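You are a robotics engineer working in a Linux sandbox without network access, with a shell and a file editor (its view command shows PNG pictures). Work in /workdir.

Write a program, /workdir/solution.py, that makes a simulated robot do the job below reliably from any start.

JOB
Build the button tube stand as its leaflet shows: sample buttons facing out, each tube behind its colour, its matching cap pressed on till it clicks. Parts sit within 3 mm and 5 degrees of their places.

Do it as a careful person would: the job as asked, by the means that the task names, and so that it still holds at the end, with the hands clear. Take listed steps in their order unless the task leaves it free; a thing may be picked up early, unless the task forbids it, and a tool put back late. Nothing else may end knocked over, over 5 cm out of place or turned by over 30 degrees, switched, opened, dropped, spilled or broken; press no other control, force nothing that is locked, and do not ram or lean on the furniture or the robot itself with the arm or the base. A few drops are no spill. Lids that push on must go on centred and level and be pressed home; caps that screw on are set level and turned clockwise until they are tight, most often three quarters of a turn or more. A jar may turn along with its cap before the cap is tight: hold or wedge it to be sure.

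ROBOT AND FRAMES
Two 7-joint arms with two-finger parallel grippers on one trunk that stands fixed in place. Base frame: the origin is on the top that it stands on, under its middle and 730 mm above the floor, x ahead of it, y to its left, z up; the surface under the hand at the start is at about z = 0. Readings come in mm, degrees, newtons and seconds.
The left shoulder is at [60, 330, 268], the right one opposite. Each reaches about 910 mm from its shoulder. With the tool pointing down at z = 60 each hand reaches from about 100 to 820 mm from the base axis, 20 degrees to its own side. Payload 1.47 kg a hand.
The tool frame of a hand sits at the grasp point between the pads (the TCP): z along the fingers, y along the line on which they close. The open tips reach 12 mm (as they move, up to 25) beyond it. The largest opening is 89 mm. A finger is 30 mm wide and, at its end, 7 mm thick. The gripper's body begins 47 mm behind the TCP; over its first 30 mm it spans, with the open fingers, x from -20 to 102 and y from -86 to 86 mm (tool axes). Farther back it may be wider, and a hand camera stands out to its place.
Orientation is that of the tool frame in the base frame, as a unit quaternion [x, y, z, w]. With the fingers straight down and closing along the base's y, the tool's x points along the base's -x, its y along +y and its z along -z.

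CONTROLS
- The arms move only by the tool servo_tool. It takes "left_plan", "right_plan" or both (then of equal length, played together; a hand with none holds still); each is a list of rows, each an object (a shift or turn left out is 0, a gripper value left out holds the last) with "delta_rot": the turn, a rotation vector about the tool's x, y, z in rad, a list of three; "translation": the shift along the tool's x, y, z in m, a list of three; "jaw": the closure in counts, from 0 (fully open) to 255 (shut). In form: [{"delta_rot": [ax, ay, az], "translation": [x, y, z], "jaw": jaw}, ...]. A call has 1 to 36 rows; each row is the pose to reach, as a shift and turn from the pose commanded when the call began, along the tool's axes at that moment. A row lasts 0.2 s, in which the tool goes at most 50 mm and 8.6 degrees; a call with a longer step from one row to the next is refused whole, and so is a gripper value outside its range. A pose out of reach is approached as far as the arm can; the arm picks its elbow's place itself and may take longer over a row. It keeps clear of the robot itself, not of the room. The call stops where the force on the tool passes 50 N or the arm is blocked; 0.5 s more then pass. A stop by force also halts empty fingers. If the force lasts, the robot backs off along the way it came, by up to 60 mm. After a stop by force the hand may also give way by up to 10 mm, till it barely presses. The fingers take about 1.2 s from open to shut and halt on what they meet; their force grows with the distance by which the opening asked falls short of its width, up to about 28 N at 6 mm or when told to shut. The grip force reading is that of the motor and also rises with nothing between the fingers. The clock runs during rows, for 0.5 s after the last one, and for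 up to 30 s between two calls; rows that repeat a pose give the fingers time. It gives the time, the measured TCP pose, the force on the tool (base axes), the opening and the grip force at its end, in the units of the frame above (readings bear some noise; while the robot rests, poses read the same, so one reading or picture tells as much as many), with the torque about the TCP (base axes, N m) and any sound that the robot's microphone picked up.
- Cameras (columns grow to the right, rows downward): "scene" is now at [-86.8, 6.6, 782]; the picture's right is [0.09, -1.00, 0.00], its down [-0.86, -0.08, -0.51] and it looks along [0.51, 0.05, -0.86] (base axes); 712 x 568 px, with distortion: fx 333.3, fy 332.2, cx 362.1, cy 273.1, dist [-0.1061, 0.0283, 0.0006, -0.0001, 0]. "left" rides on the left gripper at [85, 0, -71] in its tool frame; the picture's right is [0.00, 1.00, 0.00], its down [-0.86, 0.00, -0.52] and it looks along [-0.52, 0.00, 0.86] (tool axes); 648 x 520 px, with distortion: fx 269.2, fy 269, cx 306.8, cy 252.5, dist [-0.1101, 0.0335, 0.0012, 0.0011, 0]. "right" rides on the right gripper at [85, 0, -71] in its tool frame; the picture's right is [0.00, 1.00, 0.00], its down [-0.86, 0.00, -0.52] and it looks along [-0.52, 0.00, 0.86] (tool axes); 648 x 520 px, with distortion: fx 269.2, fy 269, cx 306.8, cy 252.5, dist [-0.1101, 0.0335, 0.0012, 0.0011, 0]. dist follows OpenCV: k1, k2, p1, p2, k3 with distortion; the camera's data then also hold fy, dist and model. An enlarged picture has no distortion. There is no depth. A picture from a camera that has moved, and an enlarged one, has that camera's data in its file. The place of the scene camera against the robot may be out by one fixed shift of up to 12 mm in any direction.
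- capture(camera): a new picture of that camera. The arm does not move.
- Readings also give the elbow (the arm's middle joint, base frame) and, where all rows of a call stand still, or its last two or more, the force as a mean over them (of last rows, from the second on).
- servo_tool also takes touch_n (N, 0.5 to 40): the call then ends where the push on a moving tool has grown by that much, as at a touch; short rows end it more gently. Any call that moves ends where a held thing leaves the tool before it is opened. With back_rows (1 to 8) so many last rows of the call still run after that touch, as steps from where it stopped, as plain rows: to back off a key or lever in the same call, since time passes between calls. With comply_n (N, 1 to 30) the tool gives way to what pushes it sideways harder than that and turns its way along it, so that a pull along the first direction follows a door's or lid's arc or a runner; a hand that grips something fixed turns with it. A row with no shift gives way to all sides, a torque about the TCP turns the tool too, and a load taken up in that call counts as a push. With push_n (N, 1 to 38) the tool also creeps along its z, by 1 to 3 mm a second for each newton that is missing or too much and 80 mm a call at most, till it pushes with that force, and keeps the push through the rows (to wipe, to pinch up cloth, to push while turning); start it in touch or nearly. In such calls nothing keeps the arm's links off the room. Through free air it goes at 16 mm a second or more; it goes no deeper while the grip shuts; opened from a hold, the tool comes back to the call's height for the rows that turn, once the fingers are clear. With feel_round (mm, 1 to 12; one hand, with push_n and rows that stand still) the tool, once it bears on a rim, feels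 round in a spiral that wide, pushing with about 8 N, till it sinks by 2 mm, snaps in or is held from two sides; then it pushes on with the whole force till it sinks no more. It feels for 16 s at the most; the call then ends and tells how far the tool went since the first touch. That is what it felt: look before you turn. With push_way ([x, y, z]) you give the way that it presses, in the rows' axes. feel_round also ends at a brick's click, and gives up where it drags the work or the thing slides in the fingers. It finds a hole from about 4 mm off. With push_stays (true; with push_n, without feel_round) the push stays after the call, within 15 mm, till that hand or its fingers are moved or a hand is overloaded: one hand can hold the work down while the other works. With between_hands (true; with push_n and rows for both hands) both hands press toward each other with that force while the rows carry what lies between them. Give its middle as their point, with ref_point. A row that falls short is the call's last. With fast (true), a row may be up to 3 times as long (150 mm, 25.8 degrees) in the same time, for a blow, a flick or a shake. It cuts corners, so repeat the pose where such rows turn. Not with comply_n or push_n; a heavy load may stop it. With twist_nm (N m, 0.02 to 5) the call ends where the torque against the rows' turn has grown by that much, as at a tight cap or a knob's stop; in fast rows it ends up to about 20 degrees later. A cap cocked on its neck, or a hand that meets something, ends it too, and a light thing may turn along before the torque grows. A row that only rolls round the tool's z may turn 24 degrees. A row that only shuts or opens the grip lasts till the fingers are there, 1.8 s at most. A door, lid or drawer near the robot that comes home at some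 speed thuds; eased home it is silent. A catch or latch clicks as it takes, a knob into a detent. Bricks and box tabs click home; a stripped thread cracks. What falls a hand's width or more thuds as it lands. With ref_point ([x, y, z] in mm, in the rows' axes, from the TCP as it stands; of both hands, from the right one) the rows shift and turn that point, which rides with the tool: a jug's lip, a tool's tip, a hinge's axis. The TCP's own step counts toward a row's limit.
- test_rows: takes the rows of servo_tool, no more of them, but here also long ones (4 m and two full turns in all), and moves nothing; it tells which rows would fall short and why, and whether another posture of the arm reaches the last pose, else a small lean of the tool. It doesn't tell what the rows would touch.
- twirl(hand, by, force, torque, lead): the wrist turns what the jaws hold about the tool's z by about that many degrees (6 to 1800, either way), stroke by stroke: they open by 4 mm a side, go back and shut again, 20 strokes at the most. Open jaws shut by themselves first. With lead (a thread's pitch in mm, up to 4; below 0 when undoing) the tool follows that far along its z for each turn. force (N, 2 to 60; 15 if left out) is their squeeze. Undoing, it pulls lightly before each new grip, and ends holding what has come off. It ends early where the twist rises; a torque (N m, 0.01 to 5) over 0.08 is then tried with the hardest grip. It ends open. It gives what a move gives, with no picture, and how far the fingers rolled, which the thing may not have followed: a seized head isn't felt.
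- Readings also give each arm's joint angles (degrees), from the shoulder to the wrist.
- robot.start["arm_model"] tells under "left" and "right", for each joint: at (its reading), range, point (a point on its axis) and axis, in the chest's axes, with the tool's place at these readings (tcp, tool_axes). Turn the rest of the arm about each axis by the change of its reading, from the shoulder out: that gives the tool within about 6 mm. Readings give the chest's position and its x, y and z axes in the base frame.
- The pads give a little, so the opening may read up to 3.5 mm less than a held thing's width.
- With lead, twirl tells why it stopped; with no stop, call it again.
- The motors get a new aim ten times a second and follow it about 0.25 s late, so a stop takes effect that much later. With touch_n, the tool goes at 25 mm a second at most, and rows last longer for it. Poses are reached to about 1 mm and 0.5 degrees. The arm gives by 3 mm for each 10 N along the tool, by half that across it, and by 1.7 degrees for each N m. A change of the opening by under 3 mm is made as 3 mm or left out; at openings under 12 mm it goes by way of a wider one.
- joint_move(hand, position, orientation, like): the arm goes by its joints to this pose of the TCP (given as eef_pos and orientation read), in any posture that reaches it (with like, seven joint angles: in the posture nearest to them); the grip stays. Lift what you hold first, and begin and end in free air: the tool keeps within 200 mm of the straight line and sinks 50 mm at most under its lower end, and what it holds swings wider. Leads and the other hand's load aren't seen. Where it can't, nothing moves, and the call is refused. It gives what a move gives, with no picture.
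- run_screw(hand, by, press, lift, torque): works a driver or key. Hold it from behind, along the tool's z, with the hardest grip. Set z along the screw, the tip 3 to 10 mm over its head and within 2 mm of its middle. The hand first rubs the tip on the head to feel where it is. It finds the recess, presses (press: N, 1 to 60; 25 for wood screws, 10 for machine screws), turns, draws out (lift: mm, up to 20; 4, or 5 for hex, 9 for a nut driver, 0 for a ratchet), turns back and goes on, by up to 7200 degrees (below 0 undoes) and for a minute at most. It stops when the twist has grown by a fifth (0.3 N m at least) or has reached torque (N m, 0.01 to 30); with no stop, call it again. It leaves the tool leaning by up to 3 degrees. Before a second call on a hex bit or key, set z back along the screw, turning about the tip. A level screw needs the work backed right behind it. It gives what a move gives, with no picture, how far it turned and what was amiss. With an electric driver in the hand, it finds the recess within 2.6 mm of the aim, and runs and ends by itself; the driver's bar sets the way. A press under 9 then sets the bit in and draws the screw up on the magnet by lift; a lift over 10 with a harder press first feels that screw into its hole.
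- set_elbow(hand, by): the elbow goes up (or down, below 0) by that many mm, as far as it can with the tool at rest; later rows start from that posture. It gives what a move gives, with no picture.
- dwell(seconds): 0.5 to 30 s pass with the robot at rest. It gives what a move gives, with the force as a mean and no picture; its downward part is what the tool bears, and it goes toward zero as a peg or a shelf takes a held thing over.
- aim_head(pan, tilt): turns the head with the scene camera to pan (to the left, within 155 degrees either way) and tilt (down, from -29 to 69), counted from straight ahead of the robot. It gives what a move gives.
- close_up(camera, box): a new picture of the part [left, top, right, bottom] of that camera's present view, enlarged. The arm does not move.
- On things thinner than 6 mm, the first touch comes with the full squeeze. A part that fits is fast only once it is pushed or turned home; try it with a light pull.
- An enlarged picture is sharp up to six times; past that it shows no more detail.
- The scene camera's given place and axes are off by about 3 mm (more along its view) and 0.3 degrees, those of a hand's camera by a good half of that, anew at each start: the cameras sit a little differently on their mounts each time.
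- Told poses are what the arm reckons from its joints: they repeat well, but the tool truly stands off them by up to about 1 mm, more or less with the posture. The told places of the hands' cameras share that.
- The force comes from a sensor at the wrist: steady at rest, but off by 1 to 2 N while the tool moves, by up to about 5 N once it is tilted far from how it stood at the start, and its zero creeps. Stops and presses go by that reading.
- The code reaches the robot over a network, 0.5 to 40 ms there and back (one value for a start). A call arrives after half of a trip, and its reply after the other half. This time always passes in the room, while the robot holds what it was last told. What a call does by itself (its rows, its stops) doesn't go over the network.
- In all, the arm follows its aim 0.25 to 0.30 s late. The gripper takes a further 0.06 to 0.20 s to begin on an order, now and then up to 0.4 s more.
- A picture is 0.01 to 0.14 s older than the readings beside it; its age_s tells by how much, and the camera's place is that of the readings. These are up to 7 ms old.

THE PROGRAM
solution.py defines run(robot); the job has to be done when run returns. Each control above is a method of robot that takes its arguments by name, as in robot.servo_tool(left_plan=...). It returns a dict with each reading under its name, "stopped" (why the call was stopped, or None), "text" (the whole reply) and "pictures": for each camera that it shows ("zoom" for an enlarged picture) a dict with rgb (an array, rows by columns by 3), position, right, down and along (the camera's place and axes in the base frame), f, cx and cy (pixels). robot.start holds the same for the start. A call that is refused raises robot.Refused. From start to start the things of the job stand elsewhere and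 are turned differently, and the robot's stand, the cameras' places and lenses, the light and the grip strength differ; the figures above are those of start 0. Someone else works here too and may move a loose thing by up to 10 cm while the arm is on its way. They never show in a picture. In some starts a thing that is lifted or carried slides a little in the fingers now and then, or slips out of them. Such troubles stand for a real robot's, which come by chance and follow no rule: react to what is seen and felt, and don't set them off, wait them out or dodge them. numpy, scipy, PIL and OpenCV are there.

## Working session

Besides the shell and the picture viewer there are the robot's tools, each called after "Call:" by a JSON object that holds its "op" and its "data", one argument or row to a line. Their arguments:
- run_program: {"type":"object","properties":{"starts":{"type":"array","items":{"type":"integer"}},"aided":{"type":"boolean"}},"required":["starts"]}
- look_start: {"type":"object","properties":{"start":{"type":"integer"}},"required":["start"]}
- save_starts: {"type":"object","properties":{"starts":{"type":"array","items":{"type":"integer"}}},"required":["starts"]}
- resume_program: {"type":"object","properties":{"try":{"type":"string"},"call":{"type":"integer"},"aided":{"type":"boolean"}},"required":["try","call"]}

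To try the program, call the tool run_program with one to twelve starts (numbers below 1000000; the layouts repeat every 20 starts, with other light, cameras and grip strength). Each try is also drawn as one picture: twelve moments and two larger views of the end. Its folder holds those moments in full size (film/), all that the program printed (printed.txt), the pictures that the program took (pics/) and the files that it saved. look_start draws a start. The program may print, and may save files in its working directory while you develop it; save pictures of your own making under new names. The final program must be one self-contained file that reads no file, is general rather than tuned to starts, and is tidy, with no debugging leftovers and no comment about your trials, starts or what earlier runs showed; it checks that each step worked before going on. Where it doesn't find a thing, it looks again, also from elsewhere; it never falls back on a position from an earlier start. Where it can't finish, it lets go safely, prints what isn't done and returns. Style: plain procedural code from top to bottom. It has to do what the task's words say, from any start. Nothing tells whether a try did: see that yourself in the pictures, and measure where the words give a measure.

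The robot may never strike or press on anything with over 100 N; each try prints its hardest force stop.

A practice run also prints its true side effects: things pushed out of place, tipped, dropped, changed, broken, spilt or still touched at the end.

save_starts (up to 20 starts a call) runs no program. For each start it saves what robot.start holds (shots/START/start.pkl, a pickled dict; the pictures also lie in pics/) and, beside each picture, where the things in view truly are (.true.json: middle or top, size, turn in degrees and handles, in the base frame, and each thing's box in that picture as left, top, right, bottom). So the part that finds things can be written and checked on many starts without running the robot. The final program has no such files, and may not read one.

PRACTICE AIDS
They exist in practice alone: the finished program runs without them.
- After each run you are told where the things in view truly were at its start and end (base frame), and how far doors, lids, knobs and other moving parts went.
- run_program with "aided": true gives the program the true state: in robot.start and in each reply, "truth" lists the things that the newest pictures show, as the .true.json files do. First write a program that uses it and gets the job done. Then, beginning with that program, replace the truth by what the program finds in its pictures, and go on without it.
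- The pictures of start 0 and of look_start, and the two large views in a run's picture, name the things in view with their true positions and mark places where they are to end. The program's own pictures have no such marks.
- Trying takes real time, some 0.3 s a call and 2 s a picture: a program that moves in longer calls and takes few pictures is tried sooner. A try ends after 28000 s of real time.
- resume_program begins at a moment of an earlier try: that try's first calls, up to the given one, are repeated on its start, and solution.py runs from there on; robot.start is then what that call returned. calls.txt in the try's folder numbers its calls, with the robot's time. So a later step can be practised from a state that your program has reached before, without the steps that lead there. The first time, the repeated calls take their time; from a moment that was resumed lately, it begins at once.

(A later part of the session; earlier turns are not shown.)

View /workdir/v.png

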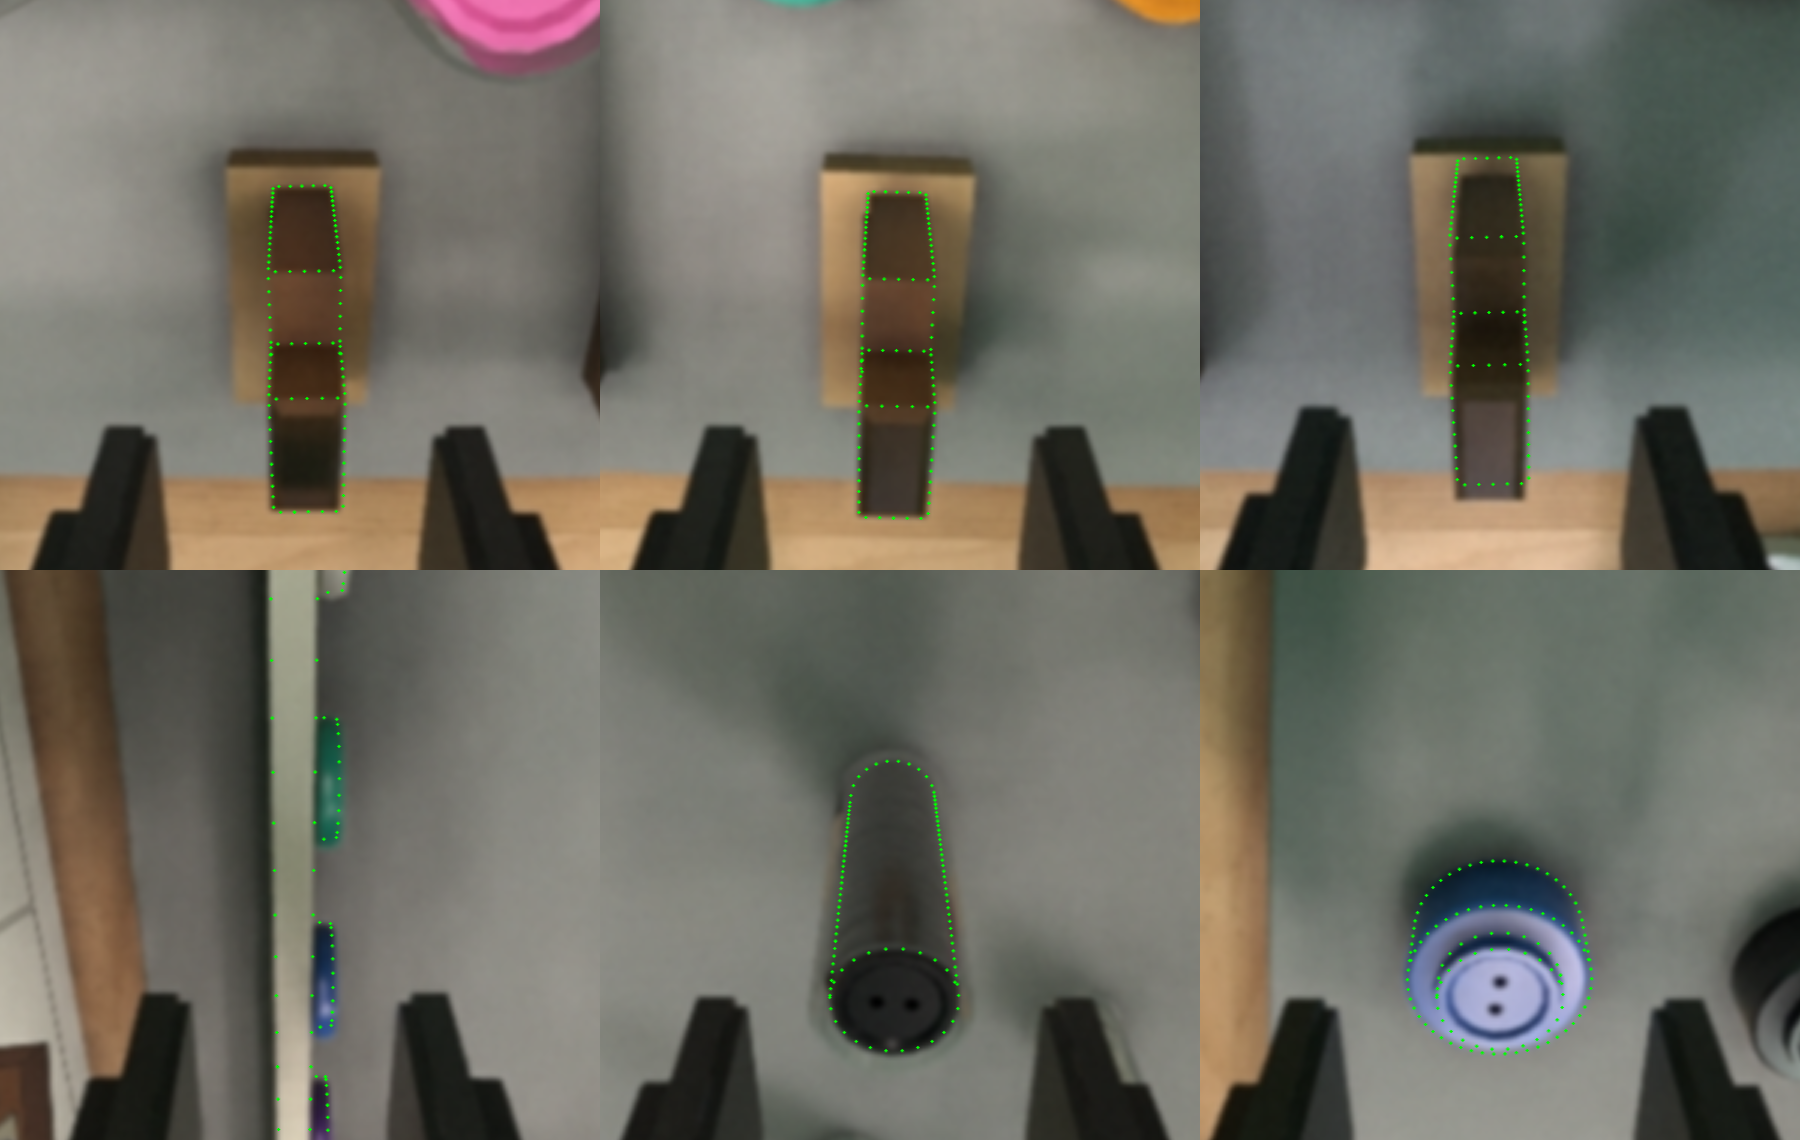

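```bash
cd /workdir && cat mk.sh && wc -l src/* dev/* && cat src/p0_head.py src/p1_geom.py src/p2_view.py
```

```text
#!/bin/bash
cd /workdir
if [ "$1" = final ]; then cat src/p*.py > solution.py; else cat src/p*.py dev/wrap.py "$@" > solution.py; fi
python -m pyflakes solution.py 2>/dev/null || python -m py_compile solution.py
    49 src/p0_head.py
   169 src/p1_geom.py
   204 src/p2_view.py
    81 src/p3_find.py
   128 src/p4_move.py
   102 src/p5_look.py
    82 src/p6_pick.py
   191 src/p7_place.py
    63 src/p8_run.py
   205 dev/a1.py
    57 dev/ba1.py
   288 dev/baseline_solution.py
     0 dev/cal0.pkl
    30 dev/colstat.py
    19 dev/e1.py
    27 dev/e2.py
    20 dev/e3.py
    21 dev/e4.py
    26 dev/e5.py
    47 dev/e6.py
    16 dev/e7.py
    54 dev/h.py
    12 dev/kin.py
    11 dev/mont.py
    20 dev/t1.py
     6 dev/t10.py
    12 dev/t11.py
     9 dev/t2.py
    14 dev/t3.py
     5 dev/t4.py
    10 dev/t5.py
    21 dev/t6.py
    10 dev/t7.py
    33 dev/t8.py
    10 dev/t9.py
    35 dev/vis.py
    63 dev/wrap.py
    83 dev/xlib.py
  2233 total
"""Builds the button tube stand as its leaflet shows.

Every part is found by matching a solid model of it to the camera pictures, taken
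with a grip that is clear of its neighbours, measured again in the hand beside its
place, set in by touch and checked. Lengths are in mm, angles in degrees; a pose is
a 4 x 4 matrix in the base frame.
"""
from functools import lru_cache
from itertools import product
from types import SimpleNamespace

import cv2
import numpy as np
from scipy.ndimage import gaussian_filter1d
from scipy.optimize import linear_sum_assignment
from scipy.spatial.transform import Rotation

# The kit. A part's x points to the back of the stand, its y to the left, its z up.
COLOURS = ("blue", "purple", "pink", "orange", "black", "white", "teal")  # in the leaflet's order
HUES = {"blue": 218, "purple": 266, "pink": 326, "orange": 32, "teal": 165, "white": 65, "brown": 20}
MAT = 9.0  # height of the mat
ROW = np.arange(-120.0, 121.0, 40.0)  # y of the wells, the holes and the sample buttons
ROUND, LONG = ("tube", "cap"), ("base", "plate", "strip")
SIZES = {"base": (100, 344, 24), "end": (52, 12, 71), "plate": (52, 344, 10),
         "strip": (6, 280, 44), "tube": (28, 28, 90), "cap": (33, 33, 20)}
STANDING = {"base": 21, "end": 44.5, "plate": 26, "strip": 31, "tube": 54, "cap": 19}  # height of the middle

# How each part is handled: the grasp point on it, the headings of the hand over it, its width and
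# the opening round it, how deep it goes into its seat, and from where the hand looks at that seat.
HANDLING = {
    "end": SimpleNamespace(point=(0, 0, 31), headings=(0, 180), width=12, opening=40, depth=13, aside=(-42, 0)),
    "plate": SimpleNamespace(point=(0, 0, 13), headings=(90, 270), width=52, opening=68, depth=19, aside=(70, 0)),
    "strip": SimpleNamespace(point=(-2.15, 0, 25), headings=(90, 270), width=10.3, opening=30, depth=14,
                             aside=(-22, 0)),
    "tube": SimpleNamespace(point=(0, 0, 46), headings=range(0, 360, 15), width=28, opening=42, depth=64,
                            aside=(0, 42)),
    "cap": SimpleNamespace(point=(0, 0, 16.5), headings=range(0, 360, 15), width=33, opening=44, depth=12,
                           aside=(0, 42)),
}

# The robot.
SIDE = {"left": 1, "right": -1}
OTHER = {"left": "right", "right": "left"}
CAMERA_PLACE = np.array([85.0, 0.0, -71.0])  # in the tool frame
CAMERA_AXES = np.array([[0, 1, 0], [-0.8559, 0, -0.5171], [-0.5171, 0, 0.8559]])
WORK_AREA = np.array([[110, -720], [600, 720]])  # two corners
TRAVEL = 155.0  # an empty hand this high passes over the whole kit
HOVER = 35.0  # the last look at a part is from this far behind its grip


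# ---------------------------------------------------------------- geometry

def spin(axis, degrees):
    return Rotation.from_rotvec(np.multiply.outer(degrees, np.eye(3)["xyz".index(axis)]), degrees=True).as_matrix()


def pose_at(position=(0, 0, 0), rotation=np.eye(3)):
    pose = np.eye(4)
    pose[:3, :3], pose[:3, 3] = rotation, position
    return pose


def shifted(pose, shift):
    return pose_at(pose[:3, 3] + shift, pose[:3, :3])


def at_height(pose, height):
    return shifted(pose, (0, 0, height - pose[2, 3]))


def gap(first, second):
    """The distance and the angle between two poses."""
    turn = Rotation.from_matrix(first[:3, :3].T @ second[:3, :3])
    return np.linalg.norm(first[:3, 3] - second[:3, 3]), np.degrees(turn.magnitude())


def level_axes(poses):
    """Upright axes whose y lies under the pose's y."""
    return spin("z", np.degrees(np.arctan2(-poses[..., 0, 1], poses[..., 1, 1])))


def carry_points(pose, points):
    return np.asarray(points, float) @ pose[:3, :3].T + pose[:3, 3]


def unit(vectors):
    return vectors / (np.linalg.norm(vectors, axis=-1, keepdims=True) + 1e-9)


def lean(pose, up=1):
    """The angle by which a pose's z is off the vertical (up=-1: off straight down)."""
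    return np.degrees(np.arccos(np.clip(up * pose[2, 2], -1, 1)))


def oblong(x, y, at=(0, 0)):
    return np.array([[1, 1], [-1, 1], [-1, -1], [1, -1]]) * [x / 2, y / 2] + at


def circle(diameter, corners, at=(0, 0)):
    angles = np.arange(corners) * 2 * np.pi / corners
    return np.c_[np.cos(angles), np.sin(angles)] * diameter / 2 + at


def spread_over(length, step):
    count = max(1, round(length / step))
    return (np.arange(count) + 0.5) * length / count


def prism(outline, low, high, step, frame=np.eye(4), hole=False):
    """A convex solid as its faces (normal, offset) and points on its edges.

    An edge point holds its place, its direction, the normals of its two faces and
    the way out of the solid. A hole has only its upper rim, with one face.
    """
    corners = np.c_[outline, np.zeros(len(outline))]
    runs = np.roll(corners, -1, 0) - corners
    up = np.array([0.0, 0.0, 1.0])
    sides = np.cross(unit(runs), up)
    edges = []
    for corner, run, side, before in zip(corners, runs, sides, np.roll(sides, 1, 0)):
        way = unit(run)
        for along in spread_over(np.linalg.norm(run), step):
            point = corner + along * way
            if hole:
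                edges.append([point + high * up, way, up, 0 * up, -side])
            else:
                edges.append([point + high * up, way, up, side, side + up])
                edges.append([point + low * up, way, -up, side, side - up])
        if not hole:
            edges += [[corner + (low + z) * up, up, before, side, before + side]
                      for z in spread_over(high - low, step)]
    edges = np.array(edges) @ frame[:3, :3].T
    edges[:, 0] += frame[:3, 3]
    normals = np.vstack([sides, up, -up]) @ frame[:3, :3].T
    offsets = np.r_[(sides * corners).sum(1), high, -low] + normals @ frame[:3, 3]
    return edges, None if hole else (normals, offsets)


def joined(pieces):
    return SimpleNamespace(edges=np.vstack([edges for edges, _ in pieces]),
                           solids=[solid for _, solid in pieces if solid])


@lru_cache(None)
def model(kind, fine=True):
    """The solid model of a part about its middle; the coarse one serves for searching."""
    x, y, z = SIZES[kind]
    step = (8 if kind in LONG else 2.5) * (1 if fine else 3)
    corners = 24 if fine else 8 if kind in LONG else 12

    def solid(outline, low, high, frame=np.eye(4)):
        return prism(outline, low, high, step, frame)

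    def rim(outline, height, frame=np.eye(4)):
        return prism(outline, 0, height, step, frame, hole=True)

    if kind == "base":
        holes = [circle(29.6, corners, (12, at)) for at in ROW] + [oblong(6.7, 280.9, (-34, 0))]
        holes += [oblong(40.6, 12.6, (12, at)) for at in (-153, 153)]
        return joined([solid(oblong(x, y), -12, 12)] + [rim(hole, 12) for hole in holes])
    if kind == "plate":
        holes = [circle(29.6, corners, (0, at)) for at in ROW]
        holes += [oblong(24.6, 12.6, (0, at)) for at in (-153, 153)]
        faces = (np.eye(4), pose_at(rotation=spin("y", 180)))
        return joined([solid(oblong(x, y), -5, 5)] + [rim(hole, 5, face) for hole in holes for face in faces])
    if kind == "end":
        return joined([solid(oblong(x, y), -23, 17), solid(oblong(40, y), -35.5, -23),
                       solid(oblong(24, y), 17, 33.5)])
    if kind == "strip":
        front = pose_at((0, 0, 5), spin("y", -90))
        buttons = [circle(20, corners, (0, at)) for at in ROW]
        return joined([solid(oblong(x, y), -22, 22)]
                      + [solid(button, 3, 7, front) if fine else rim(button, 5, front) for button in buttons])
    if kind == "tube":
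        return joined([solid(circle(22, corners), -42, 43)])
    return joined([solid(circle(33, corners), -10, 6)] + [solid(circle(22, corners), 6, 11)] * fine)


@lru_cache(None)
def outside(kind):
    """Points all over the outside of a part."""
    x, y, z = (np.linspace(-size / 2, size / 2, int(size / 12) + 2) for size in SIZES[kind])
    ground = circle(SIZES[kind][0], 16) if kind in ROUND else list(product(x, y))
    return np.array([(*place, height) for place in ground for height in z])


def hand_blocks(opening):
    """Blocks (x, y and z ranges in the tool frame) that hold the hand's side at +y."""
    pad, tip = opening / 2, np.interp(opening, [0, 26, 47, 68, 89], [24, 24, 22.8, 18.8, 11.7])
    return [((-15, 15), (pad, pad + 7), (tip - 18, tip)),
            ((-15, 15), (pad, pad + 12.5), (tip - 41, tip - 18)),
            ((-18, 18), (pad, pad + 17), (tip - 53, tip - 39)),
            ((-18, 18), (pad / 2, pad + 36), (-47, tip - 53)),
            ((-22, 22), (0, 86), (-77, -46)),
            ((0, 104), (0, 25), (-77, -46)),
            ((-45, 45), (0, 86), (-260, -77))]


def block_model(blocks, step):
    return joined([prism(oblong(np.ptp(x), np.ptp(y), (np.mean(x), side * np.mean(y))), *z, step)
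                   for x, y, z in blocks for side in (1, -1)])


def moved_solids(shape, pose, grow=0.0):
    return [(normals @ pose[:3, :3].T, offsets + grow + normals @ pose[:3, :3].T @ pose[:3, 3])
            for normals, offsets in shape.solids]


def hidden(eye, points, solids):
    """Which points lie in or behind one of the solids, as seen from the eye."""
    result = np.zeros(len(points), bool)
    for normals, offsets in solids:
        speed = (points - eye) @ normals.T
        when = (offsets - normals @ eye) / np.where(speed == 0, 1e-9, speed)
        enter = np.where(speed < 0, when, 0).max(1)
        result |= enter < np.where(speed < 0, 1, np.minimum(when, 1)).min(1)
    return result


# ---------------------------------------------------------------- pictures

def view_of(picture, tool=None, mount=CAMERA_PLACE, opening=0):
    """A picture with its camera; a hand's camera is placed from the tool's position."""
    u, _, v = np.linalg.svd(np.array([picture[key] for key in ("right", "down", "along")], float))
    view = SimpleNamespace(
        axes=u @ v, eye=np.array(picture["position"], float), tool=None, hand=[], looks={},
        focal=np.array([picture["f"], picture.get("fy", picture["f"])]),
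        centre=np.array([picture["cx"], picture["cy"]]), lens=np.array(picture.get("dist", [0.0] * 5), float),
        rgb=cv2.GaussianBlur(np.asarray(picture["rgb"], np.float32), (0, 0), 0.8))
    rows, columns = view.rgb.shape[:2]
    grid = np.dstack(np.meshgrid(np.arange(1.5, columns, 4), np.arange(1.5, rows, 4)))
    view.rays = rays(view, grid.reshape(-1, 2))
    view.grid = grid.shape[:2]
    if tool is not None:
        view.tool = pose_at(tool[:3, 3], view.axes.T @ CAMERA_AXES)
        view.eye = carry_points(view.tool, mount)
        blocks = hand_blocks(opening)[:4] + [((-22, 38), (0, 86), (-77, -46))]
        view.hand = moved_solids(block_model(blocks, 50), view.tool, 1.0)
    view.open = ~covered(view, view.hand)
    view.grey, view.on_mat = mat_colour(view)
    return view


def mat_colour(view):
    """The grey of the mat as it is lit round each pixel, and how much mat lies round it."""
    small = cv2.resize(view.rgb, view.grid[::-1], interpolation=cv2.INTER_AREA) + 1
    places = on_level(view, view.rays, MAT)[:, :2]
    mat = ((places > WORK_AREA[0]) & (places < WORK_AREA[1])).all(1).reshape(view.grid)
    mat &= cv2.resize(view.open.astype(np.uint8), view.grid[::-1]) > 0
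    pale = mat & (np.ptp(small, axis=2) < 0.2 * small.max(2)) & (small.max(2) > 45)
    grey = np.median(small[pale], axis=0) if pale.sum() > 100 else np.full(3, 130.0)
    ratio = small / grey
    mat &= (np.ptp(ratio, axis=2) < 0.08 * ratio.max(2)) & (np.abs(np.log(ratio.mean(2))) < 0.35)
    sums = cv2.GaussianBlur(np.dstack([small * mat[..., None], mat]).astype(np.float32), (0, 0), 9)
    sums = cv2.resize(sums, view.rgb.shape[1::-1])
    return (sums[..., :3] + 0.02 * grey) / (sums[..., 3:] + 0.02), sums[..., 3]


def on_level(view, sights, heights):
    """Where lines of sight come down to those heights."""
    return view.eye + sights * ((heights - view.eye[2]) / np.minimum(sights[:, 2], -0.01))[:, None]


def project(view, points):
    seen = (points - view.eye) @ view.axes.T
    flat = seen[..., :2] / np.maximum(seen[..., 2:], 1)
    if view.lens.any():
        k1, k2, p1, p2, k3 = view.lens
        square = np.minimum((flat * flat).sum(-1, keepdims=True), 9)
        sideways = 2 * (flat @ [p2, p1])[..., None]
        flat = flat * (1 + square * (k1 + square * (k2 + square * k3)) + sideways) + square * [p2, p1]
    return flat * view.focal + view.centre


def rays(view, pixels):
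    lens = np.array([[view.focal[0], 0, view.centre[0]], [0, view.focal[1], view.centre[1]], [0, 0, 1]])
    flat = cv2.undistortPointsIter(pixels[:, None].astype(float), lens, view.lens, None, None, (1, 12, 0))[:, 0]
    return unit(np.c_[flat, np.ones(len(flat))] @ view.axes)


def covered(view, solids):
    """The pixels that show one of the solids."""
    mask = hidden(view.eye, view.eye + 2000 * view.rays, solids).reshape(view.grid)
    return cv2.resize(mask.astype(np.float32), view.rgb.shape[1::-1]) > 0.3


def pixels_of(view, points):
    """Row and column of each point, and whether the picture shows that place."""
    column, row = np.moveaxis(np.rint(project(view, points)), -1, 0)
    rows, columns = view.open.shape
    at = np.clip(row, 0, rows - 1).astype(int), np.clip(column, 0, columns - 1).astype(int)
    return at, (row == at[0]) & (column == at[1]) & view.open[at]


def ramp(value, zero, one):
    return np.clip((value - zero) / (one - zero), 0, 1)


def likeness(view, colour):
    """How much each pixel looks like that colour (0 to 1), judged against the grey mat."""
    if colour not in view.looks:
        hue, strength, light = cv2.split(cv2.cvtColor((view.rgb / view.grey).astype(np.float32), cv2.COLOR_RGB2HSV))
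        off = np.abs((hue - HUES.get(colour, 0) + 180) % 360 - 180)
        if colour == "white":
            ivory = ramp(off, 55, 35) * ramp(strength, 0.025, 0.06) * ramp(light, 0.55, 0.8)
            like = np.maximum(0.8 * ivory, ramp(light, 1.1, 1.4)) * ramp(strength, 0.22, 0.14)
        elif colour == "black":
            like = ramp(light, 0.9, 0.55) * ramp(strength * light, 0.2, 0.12)
        elif colour == "brown":
            like = ramp(off, 22, 12) * ramp(strength, 0.15, 0.28) * ramp(light, 1.7, 1.2)
        elif colour == "orange":
            like = ramp(off, 16, 8) * ramp(strength, 0.3, 0.58) * ramp(light, 0.45, 0.8)
        else:
            like = ramp(off, 30, 18) * ramp(strength, 0.1, 0.28) * ramp(light, 0.15, 0.3)
        view.looks[colour] = like
    return view.looks[colour]


# ---------------------------------------------------------------- matching models to pictures

def outline_score(shape, poses, view, like, reach):
    """For each pose: is the part's colour just inside its outline, and another just outside?"""
    point, way, first, second, out = np.moveaxis(shape.edges, 1, 0)
    eyes = np.einsum("nji,nj->ni", poses[:, :3, :3], view.eye - poses[:, :3, 3])
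    pose, edge = np.nonzero((eyes @ first.T > (first * point).sum(1)) != (eyes @ second.T > (second * point).sum(1)))
    across = unit(np.cross(way[edge], point[edge] - eyes[pose]))
    across *= reach * np.sign(np.einsum("ni,ni->n", across, out[edge]))[:, None]
    turns = poses[pose, :3, :3]
    places = np.einsum("nij,nj->ni", turns, point[edge]) + poses[pose, :3, 3]
    across = np.einsum("nij,nj->ni", turns, across)
    (inner, inner_seen), (outer, outer_seen) = pixels_of(view, places - across), pixels_of(view, places + across)
    inside, outside = view.rgb[inner], view.rgb[outer]
    contrast = ramp(np.abs(inside - outside).sum(1) / (inside + outside + 10).sum(1), 0.02, 0.14)
    seen = inner_seen & outer_seen
    merit = like[inner] * (0.2 + 0.8 * contrast) * (1 - 0.3 * like[outer])
    return np.array([np.bincount(pose, merit * seen, len(poses)), np.bincount(pose, 0.4 + 0.6 * seen, len(poses))])


def jostled(poses, slack, dice, axes=None):
    """The poses, shifted along and turned about some of the axes (else their level ones) by about slack."""
    axes = level_axes(poses) if axes is None else axes
    noise = dice.normal(size=(len(poses), 6)) * slack * (dice.random((len(poses), 6)) < 0.6)
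    shifts, turns = (axes @ noise[:, :3, None])[..., 0], (axes @ noise[:, 3:, None])[..., 0]
    result = poses.copy()
    result[:, :3, 3] += shifts
    result[:, :3, :3] = Rotation.from_rotvec(turns, degrees=True).as_matrix() @ poses[:, :3, :3]
    return result


def scores_of(kind, poses, views, likes, reach=1.5):
    total, count = sum(outline_score(model(kind, False), poses, *both, reach) for both in zip(views, likes))
    return total / count


def best_match(kind, guesses, views, likes, slack, axes=None):
    """Breeds the guessed poses toward the one that fits the pictures best: (pose, score)."""
    dice = np.random.default_rng(0)
    poses = guesses
    for reach, scale in ((4, 1), (4, 1), (3, 1), (3, 0.7), (3, 0.5), (2.5, 0.3), (2, 0.2), (1.5, 0.1), (1.5, 0)):
        scores = scores_of(kind, poses, views, likes, reach)
        poses = poses[np.argsort(-scores)[:max(8, int(50 * scale))]]
        young = jostled(np.repeat(poses, 400 // len(poses), 0), np.multiply(slack, scale), dice, axes)
        poses = np.concatenate([poses, young])
    return poses[0], scores.max()


def edge_offsets(shape, pose, view, others, reach):
    """Visible edge points, the way across each, how far off the picture's edge lies, its clearness and blur."""
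    point, way, first, second, _ = np.moveaxis(shape.edges @ pose[:3, :3].T, 1, 0)
    point = point + pose[:3, 3]
    sight = unit(view.eye - point)
    faces = [(normal * sight).sum(1) > 0 for normal in (first, second)]
    keep = np.where((first * second).sum(1) > 0.8, faces[0] != faces[1], faces[0] | faces[1])
    keep &= ~hidden(view.eye, point, moved_solids(shape, pose, -0.2) + others)
    point, across = point[keep], unit(np.cross(way, sight))[keep]
    pixel = np.linalg.norm(point - view.eye, axis=1) / view.focal[0]
    steps = np.linspace(-1, 1, 31)
    span = np.maximum(reach, 3 * pixel)
    track = project(view, point[:, None] + (span[:, None] * steps)[..., None] * across[:, None]).astype(np.float32)
    keep = ((track > 1) & (track < np.subtract(view.rgb.shape[1::-1], 2))).all((1, 2))
    if not keep.any():
        return point[keep], across[keep], span[keep], span[keep], span[keep]
    point, across, pixel, span, track = point[keep], across[keep], pixel[keep], span[keep], track[keep]
    colours = cv2.remap(view.rgb, track, None, cv2.INTER_CUBIC)
    slope = np.linalg.norm(gaussian_filter1d(colours, 1.2, axis=1, order=1, mode="nearest"), axis=2)
    slope *= (15 * pixel / span / (colours.mean((1, 2)) + 15))[:, None]
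    peaks = (slope[:, 1:-1] > slope[:, :-2]) & (slope[:, 1:-1] >= slope[:, 2:])
    merit = peaks * np.sqrt(slope[:, 1:-1]) * np.exp(-1.5 * steps[1:-1] ** 2)
    best, index = merit.argmax(1) + 1, np.arange(len(point))
    before, top, after = (slope[index, best + k] for k in (-1, 0, 1))
    offset = span * (steps[best] + np.clip((before - after) / np.minimum(before - 2 * top + after, -1e-9), -1, 1) / 30)
    return point, across, offset, peaks.any(1) * ramp(top, 0.015, 0.08), 0.3 + pixel


def edges_in(shape, pose, views, others, reach):
    found = [edge_offsets(shape, pose, view, others + view.hand, reach) for view in views]
    return [np.concatenate(column) for column in zip(*found)]


def support(shape, pose, views, others, normal=(0, 0, 0)):
    """The share of a model's edges that the pictures bear out; with a normal, of those that place it in that plane."""
    _, across, offset, clear, blur = edges_in(shape, pose, views, others, 1.5)
    weight = 1.1 - (across @ normal) ** 2
    return (weight * clear * np.exp(-(offset / blur / 0.7) ** 2)).sum() / (weight.sum() + 3)


def fit(shape, pose, views, others, slack, axes=np.eye(3), prior=None, reaches=(2.5, 1.8, 1.2, 0.8, 0.8)):
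    """Moves a model onto the edges in the pictures, held to the prior by slack."""
    prior = pose if prior is None else prior
    both = np.kron(np.eye(2), axes)
    pull = both @ np.diag((np.maximum(slack, 1e-3) * np.repeat([1, np.pi / 180], 3)) ** -2.0) @ both.T
    for reach in reaches:
        point, across, offset, clear, blur = edges_in(shape, pose, views, others, reach)
        slopes = np.c_[across, np.cross(point - pose[:3, 3], across)]
        back = np.r_[prior[:3, 3] - pose[:3, 3], Rotation.from_matrix(prior[:3, :3] @ pose[:3, :3].T).as_rotvec()]
        change = np.zeros(6)
        for tolerance in (reach, reach / 2, reach / 4, reach / 4):
            trust = slopes.T * clear / blur ** 2 / (1 + ((offset - slopes @ change) / tolerance) ** 2) / 4
            change = np.linalg.solve(trust @ slopes + pull, trust @ offset + pull @ back)
        pose = pose_at(pose[:3, 3] + change[:3], Rotation.from_rotvec(change[3:]).as_matrix() @ pose[:3, :3])
    return pose
```

```bash
cd /workdir && cat src/p3_find.py src/p4_move.py src/p5_look.py
```

```text
# ---------------------------------------------------------------- finding parts in pictures

def solids_of(parts, but=None, grow=0.0):
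    return [solid for part in parts if part is not but and part.pose is not None
            for solid in moved_solids(model(part.kind, False), part.pose, grow)]


def evidence(part, parts, view):
    """The part's colour in a picture, less what other parts explain; doubtful off the mat."""
    alike = [other for other in parts if other.colour == part.colour]
    large = [other for other in parts if other.kind in LONG]
    return (likeness(view, part.colour) * view.open * ~covered(view, solids_of(alike, part, 3))
            * (1 - 0.4 * covered(view, solids_of(large, part, 1))) * (0.4 + 0.6 * ramp(view.on_mat, 0.05, 0.2)))


def guesses_in(view, like, rotation, heights, dice):
    """Poses on the patches of colour in a picture, turned along the patches' borders."""
    patches = cv2.morphologyEx((like > 0.3).astype(np.uint8), cv2.MORPH_OPEN, np.ones((2, 2)))
    if not patches.any():
        return np.zeros((0, 4, 4))
    places = on_level(view, rays(view, dice.choice(np.argwhere(patches)[:, ::-1], len(heights))), heights)
    borders = np.vstack(cv2.findContours(patches, cv2.RETR_LIST, cv2.CHAIN_APPROX_NONE)[0])[:, 0]
    first = dice.integers(len(borders), size=len(heights))
    second = (first + dice.integers(10, 80, len(heights))) % len(borders)
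    chords = on_level(view, rays(view, borders[second]), heights) - on_level(view, rays(view, borders[first]), heights)
    poses = np.tile(np.eye(4), (len(heights), 1, 1))
    poses[:, :3, :3] = spin("z", np.degrees(np.arctan2(chords[:, 0], -chords[:, 1]))) @ rotation
    poses[:, :3, 3] = places
    return poses[((places[:, :2] > WORK_AREA[0]) & (places[:, :2] < WORK_AREA[1])).all(1)]


def flat_slack(part, pose, shift, turn):
    """Slack for a part that only slides and turns on what it rests on."""
    return np.array([shift, shift, 0, 0, 0, 0 if part.kind in ROUND and abs(pose[2, 2]) > 0.95 else turn])


def search(part, parts, views):
    """The upright pose of a part that fits the pictures best, and its score."""
    dice = np.random.default_rng(0)
    likes = [evidence(part, parts, view) for view in views]
    heights = np.full(3000 if part.colour in ("brown", "white", "black") else 600, STANDING[part.kind])
    guesses = np.concatenate([guesses_in(view, like, np.eye(3), heights, dice) for view, like in zip(views, likes)])
    if not len(guesses):
        return None, 0
    slack = [4, 35, 0, 0, 0, 1.5] if part.kind in LONG else [4, 4, 0, 0, 0, 15]
    pose, score = best_match(part.kind, guesses, views, likes, slack)
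    return fit(model(part.kind), pose, views, solids_of(parts, part), flat_slack(part, pose, 3, 2)), score


def track(part, parts, views, shift=2.0):
    """The pose of a part near where it is thought to be, and its score."""
    likes = [likeness(view, part.colour) for view in views]
    turn = 0.4 if part.kind in LONG else 3
    pose, score = best_match(part.kind, part.pose[None], views, likes, flat_slack(part, part.pose, shift, turn))
    return fit(model(part.kind), pose, views, solids_of(parts, part), flat_slack(part, pose, 3, 2)), score


def button_likeness(pose, views):
    """How much each sample button of a strip at that pose (rows) looks like each colour (columns)."""
    spots = carry_points(pose, [[(-6, at + y, 5 + z) for y, z in circle(10, 8)] for at in ROW])
    table = np.zeros((len(ROW), len(COLOURS)))
    for view in views:
        at, seen = pixels_of(view, spots)
        facing = ramp(unit(pose[:3, 3] - view.eye) @ pose[:3, 0], 0, 0.4)
        table += facing * np.transpose([(likeness(view, colour)[at] * seen).mean(1) for colour in COLOURS])
    return table


def camera_mount(picture, tool, opening):
    """The place of a hand's camera in the tool frame, from the finger tips in its picture."""
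    view = view_of(picture, tool, CAMERA_PLACE, opening)
    view.hand = []
    tips = block_model(hand_blocks(opening)[:1], 1.5)
    point, _, first, second, _ = np.moveaxis(tips.edges, 1, 0)
    facing = [(normal * (CAMERA_PLACE - point)).sum(1) > 0 for normal in (first, second)]
    tips.edges = tips.edges[(facing[0] != facing[1]) & (point[:, 2] > -4)]
    axes = view.tool[:3, :3]
    seen = fit(tips, view.tool, [view], [], [3, 3, 3, 0, 0, 0], axes, reaches=(5, 4, 3, 2, 1.2, 0.8))
    return CAMERA_PLACE - (seen - view.tool)[:3, 3] @ axes + (0.7, 0, -1.3)  # the tips' edges are rounded off


# ---------------------------------------------------------------- moving the hands

def command(job, control, **arguments):
    reply = getattr(job.robot, control)(**arguments)
    if "left_eef_pos" in reply:
        job.now = reply
        job.heard += str(reply.get("heard", ""))
    return reply


def tool_of(job, hand):
    return pose_at(job.now[hand + "_eef_pos"], Rotation.from_quat(job.now[hand + "_orientation"]).as_matrix())


def width_of(job, hand):
    return job.now[hand + "_gripper_width"]


def jaw_counts(opening):
    return round(np.interp(opening, [0, 26, 46.7, 68.1, 88.8], [255, 180, 120, 60, 0]))


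def downward(heading):
    """Fingers down; the camera is on the right at heading 90, ahead at 180 and on the left at 270."""
    return spin("z", heading) @ np.diag([-1.0, 1.0, -1.0])


def heading_of(tool):
    return np.degrees(np.arctan2(-tool[0, 1], tool[1, 1])) % 360


def play(job, hand, rows, goal, **options):
    """Plays rows that end at the goal and keeps track of the commanded pose.

    A small miss is mostly the arm's scatter; a large one means that the commanded pose is elsewhere.
    """
    command(job, "servo_tool", **{hand + "_plan": rows}, **options)
    miss = np.linalg.inv(goal) @ tool_of(job, hand)
    shift, turn = miss[:3, 3], Rotation.from_matrix(miss[:3, :3]).as_rotvec(degrees=True)
    shift = shift * (0.25 + 0.75 * ramp(np.linalg.norm(shift), 0.8, 1.6))
    turn = turn * (0.25 + 0.75 * ramp(np.linalg.norm(turn), 0.4, 0.8))
    job.aims[hand] = goal @ pose_at(shift, Rotation.from_rotvec(turn, degrees=True).as_matrix())


def move(job, hand, goal, step=40, opening=None, **options):
    """Moves in a straight line; True if the hand got there."""
    way = np.linalg.inv(job.aims[hand]) @ goal
    shift, turn = way[:3, 3], Rotation.from_matrix(way[:3, :3]).as_rotvec()
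    count = min(36, int(max(np.linalg.norm(shift) / step, np.degrees(np.linalg.norm(turn)) / 8)) + 1)
    rows = [{"translation": list(shift * share / 1000), "delta_rot": list(turn * share)}
            for share in np.arange(1, count + 1) / count]
    if opening is not None:
        rows[0]["jaw"] = jaw_counts(opening)
        rows += [{**rows[-1]}] * max(0, int(abs(opening - width_of(job, hand)) / 14) - count)
    play(job, hand, rows, goal, **options)
    return gap(goal, tool_of(job, hand))[0] < (3 if job.now["stopped"] else 8)


def settle(job, hand, goal, **options):
    """Moves as exactly as the arm can; True if the hand got there."""
    for _ in range(3):
        if not move(job, hand, goal, **options):
            return False
        distance, angle = gap(goal, tool_of(job, hand))
        if distance < 1 and angle < 0.5:
            break
    return True


def set_jaws(job, hand, opening):
    command(job, "servo_tool", **{hand + "_plan": [{"jaw": jaw_counts(opening)}]})


def easy_posture(hand, tool):
    """Joint angles near those that reach the pose with the elbow up."""
    side = SIDE[hand]
    x, y, z = tool[:3, 3] - 246.7 * tool[:3, 2] - (60, side * 330, 268.2)
    swivel, out = -side * np.degrees(np.arctan2(y, x)), np.hypot(x, y) - 76
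    upper, lower, span = np.hypot(52.5, 293), np.hypot(77.5, 342.5), np.hypot(out, z)
    lift = np.arctan2(out, z) - np.arccos(np.clip((upper ** 2 + span ** 2 - lower ** 2) / (2 * upper * span), -1, 1))
    bend = np.arccos(np.clip((span ** 2 - upper ** 2 - lower ** 2) / (2 * upper * lower), -1, 1))
    shoulder, forearm = np.degrees([lift - np.arctan2(52.5, 293), lift + bend + np.arctan2(77.5, 342.5)])
    roll = (swivel + side * heading_of(tool)) % 360 - 180
    return [float(angle) for angle in (swivel, shoulder, 0, forearm - shoulder, 0, 180 - forearm, roll)]


def swing(job, hand, goal):
    """Goes by the joints, through free air, into an easy posture at the goal."""
    command(job, "joint_move", hand=hand, position=list(goal[:3, 3]), like=easy_posture(hand, goal),
            orientation=list(Rotation.from_matrix(goal[:3, :3]).as_quat()))
    job.aims[hand] = tool_of(job, hand) if job.now["stopped"] else goal


def rise(job, hand, height):
    if job.aims[hand][2, 3] < height - 5:
        move(job, hand, at_height(job.aims[hand], height), 25)


def park(job, hand):
    if hand not in job.parked:
        rise(job, hand, TRAVEL + 50)
        swing(job, hand, pose_at((300, SIDE[hand] * 450, 330), downward(180 - SIDE[hand] * 90)))
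        job.parked.add(hand)


def travel(job, hand, goal, opening=None):
    """Takes an empty hand over the kit and down to the goal; True if it got there."""
    park(job, OTHER[hand])
    far = hand in job.parked or gap(job.aims[hand], goal)[1] > 100
    height = TRAVEL + 50 * far
    above = at_height(goal, max(goal[2, 3], height))
    rise(job, hand, height)
    if far:
        job.parked.discard(hand)
        swing(job, hand, above)
        above = at_height(goal, max(goal[2, 3], TRAVEL))
    arrived = move(job, hand, above, opening=opening)
    return arrived and (goal[2, 3] >= TRAVEL or move(job, hand, goal, touch_n=6))


def hand_for(*poses):
    """The hand that has all of these places best within its reach."""
    def strain(hand):
        spans = [np.hypot(pose[0, 3] - 60, pose[1, 3] - SIDE[hand] * 330) for pose in poses]
        return max(215 - min(spans), max(spans) - 640)
    return min(SIDE, key=strain)


# ---------------------------------------------------------------- looking round

def look(job, hand):
    picture = command(job, "capture", camera=hand)["pictures"][hand]
    return view_of(picture, tool_of(job, hand), job.mounts[hand], width_of(job, hand))


def look_down(job, place, height):
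    """A picture from the hand that gets over that place best."""
    tool = pose_at((np.clip(place[0], 270, 500), place[1], height), downward(180))
    hand = hand_for(tool)
    travel(job, hand, tool)
    return look(job, hand)


def overview(job, place, half_sizes):
    """The scene camera's enlarged picture of the room round a place."""
    corners = project(job.scene, place + np.array(list(product((-1, 1), repeat=3))) * half_sizes)
    size = np.array(job.scene.rgb.shape[1::-1])
    box = np.r_[np.clip(corners.min(0), 0, size - 60), np.clip(corners.max(0), 60, size)]
    view = view_of(command(job, "close_up", camera="scene", box=list(box))["pictures"]["zoom"])
    view.eye += job.scene_shift
    return view


def find_base(job):
    """Finds the base with the scene camera, turning the head if need be."""
    for pan in (None, 0, 35, -35):
        if pan is not None:
            command(job, "aim_head", pan=pan, tilt=58)
        job.scene = view_of(command(job, "capture", camera="scene")["pictures"]["scene"])
        pose, score = search(job.base, [], [job.scene])
        if score > 0.3:
            job.base.pose = pose
            return True
    return False


def read_samples(job):
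    """Turns the strip's pose the right way round and gives each tube and cap the place behind its colour."""
    strip = job.strip
    views = [overview(job, strip.pose[:3, 3], (60, 160, 30))]
    for _ in range(2):
        poses = [strip.pose, strip.pose @ pose_at(rotation=spin("z", 180))]
        tables = [button_likeness(pose, views) for pose in poses]
        matches = [table[linear_sum_assignment(-table)] for table in tables]
        best = np.argmax([match.sum() for match in matches])
        if np.sort(matches[best])[1] > 0.3:
            strip.pose = poses[best]
            job.samples = linear_sum_assignment(-tables[best])
            for place, index in zip(*job.samples):
                for part in job.parts:
                    if part.kind in ROUND and part.colour == COLOURS[index]:
                        part.seat[1, 3] = ROW[place]
            return True
        views += [look_down(job, carry_points(strip.pose, (x, 0, 0)) - (85, 0, 0), 200) for x in (-90, 90)]
    return False


def survey(job):
    """Finds all parts, and sets the scene camera's place by what the hands' cameras show."""
    for hand in SIDE:
        park(job, hand)
    if not find_base(job):
        return False
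    base, middle = job.base, job.base.pose[:3, 3] + (100, 0, 0)
    scene = overview(job, middle, (200, 470, 40))
    views = [look_down(job, middle + (0, y, 0), 300) for y in (250, -250)]
    base.pose = track(base, [], [scene])[0]
    in_scene, (base.pose, _) = base.pose, track(base, [], views, 8)
    in_scene = fit(model("base"), pose_at(in_scene[:3, 3], base.pose[:3, :3]), [scene], [], [10, 10, 10, 0, 0, 0])
    job.scene_shift = (base.pose - in_scene)[:3, 3]
    scene.eye += job.scene_shift
    for part in sorted(job.parts[1:], key=lambda part: -np.prod(SIZES[part.kind])):
        pose, score = search(part, job.parts, [scene] + views)
        if score > FOUND[part.kind]:
            part.pose = part.home = pose
        elif not relocate(job, part):
            return False
    if (np.linalg.inv(base.pose) @ job.ends[0].pose)[1, 3] < (np.linalg.inv(base.pose) @ job.ends[1].pose)[1, 3]:
        job.ends[0].seat, job.ends[1].seat = job.ends[1].seat, job.ends[0].seat
    job.back = max(part.pose[0, 3] for part in job.parts) + 50
    return read_samples(job)


def relocate(job, part):
    """Looks for a part from several places: round its last one, then all over the table."""
    middle = job.base.pose[:3, 3] + (100, 0, 0)
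    rounds = [[middle + (x, y, 0) for y in (330, 110, -110, -330)] for x in (0, -70)]
    if part.pose is not None:
        rounds.insert(0, [part.pose[:3, 3] + (0, y, 0) for y in (100, -100)])
    for places in rounds:
        views = [look_down(job, place, 240) for place in places]
        views.append(overview(job, np.mean(places, 0) * (1, 1, 0), (220, 120 * len(places), 60)))
        pose, score = search(part, job.parts, views)
        if score > FOUND[part.kind]:
            part.pose = pose
            return True
    print("I can't find the", part.name)
    return False
```

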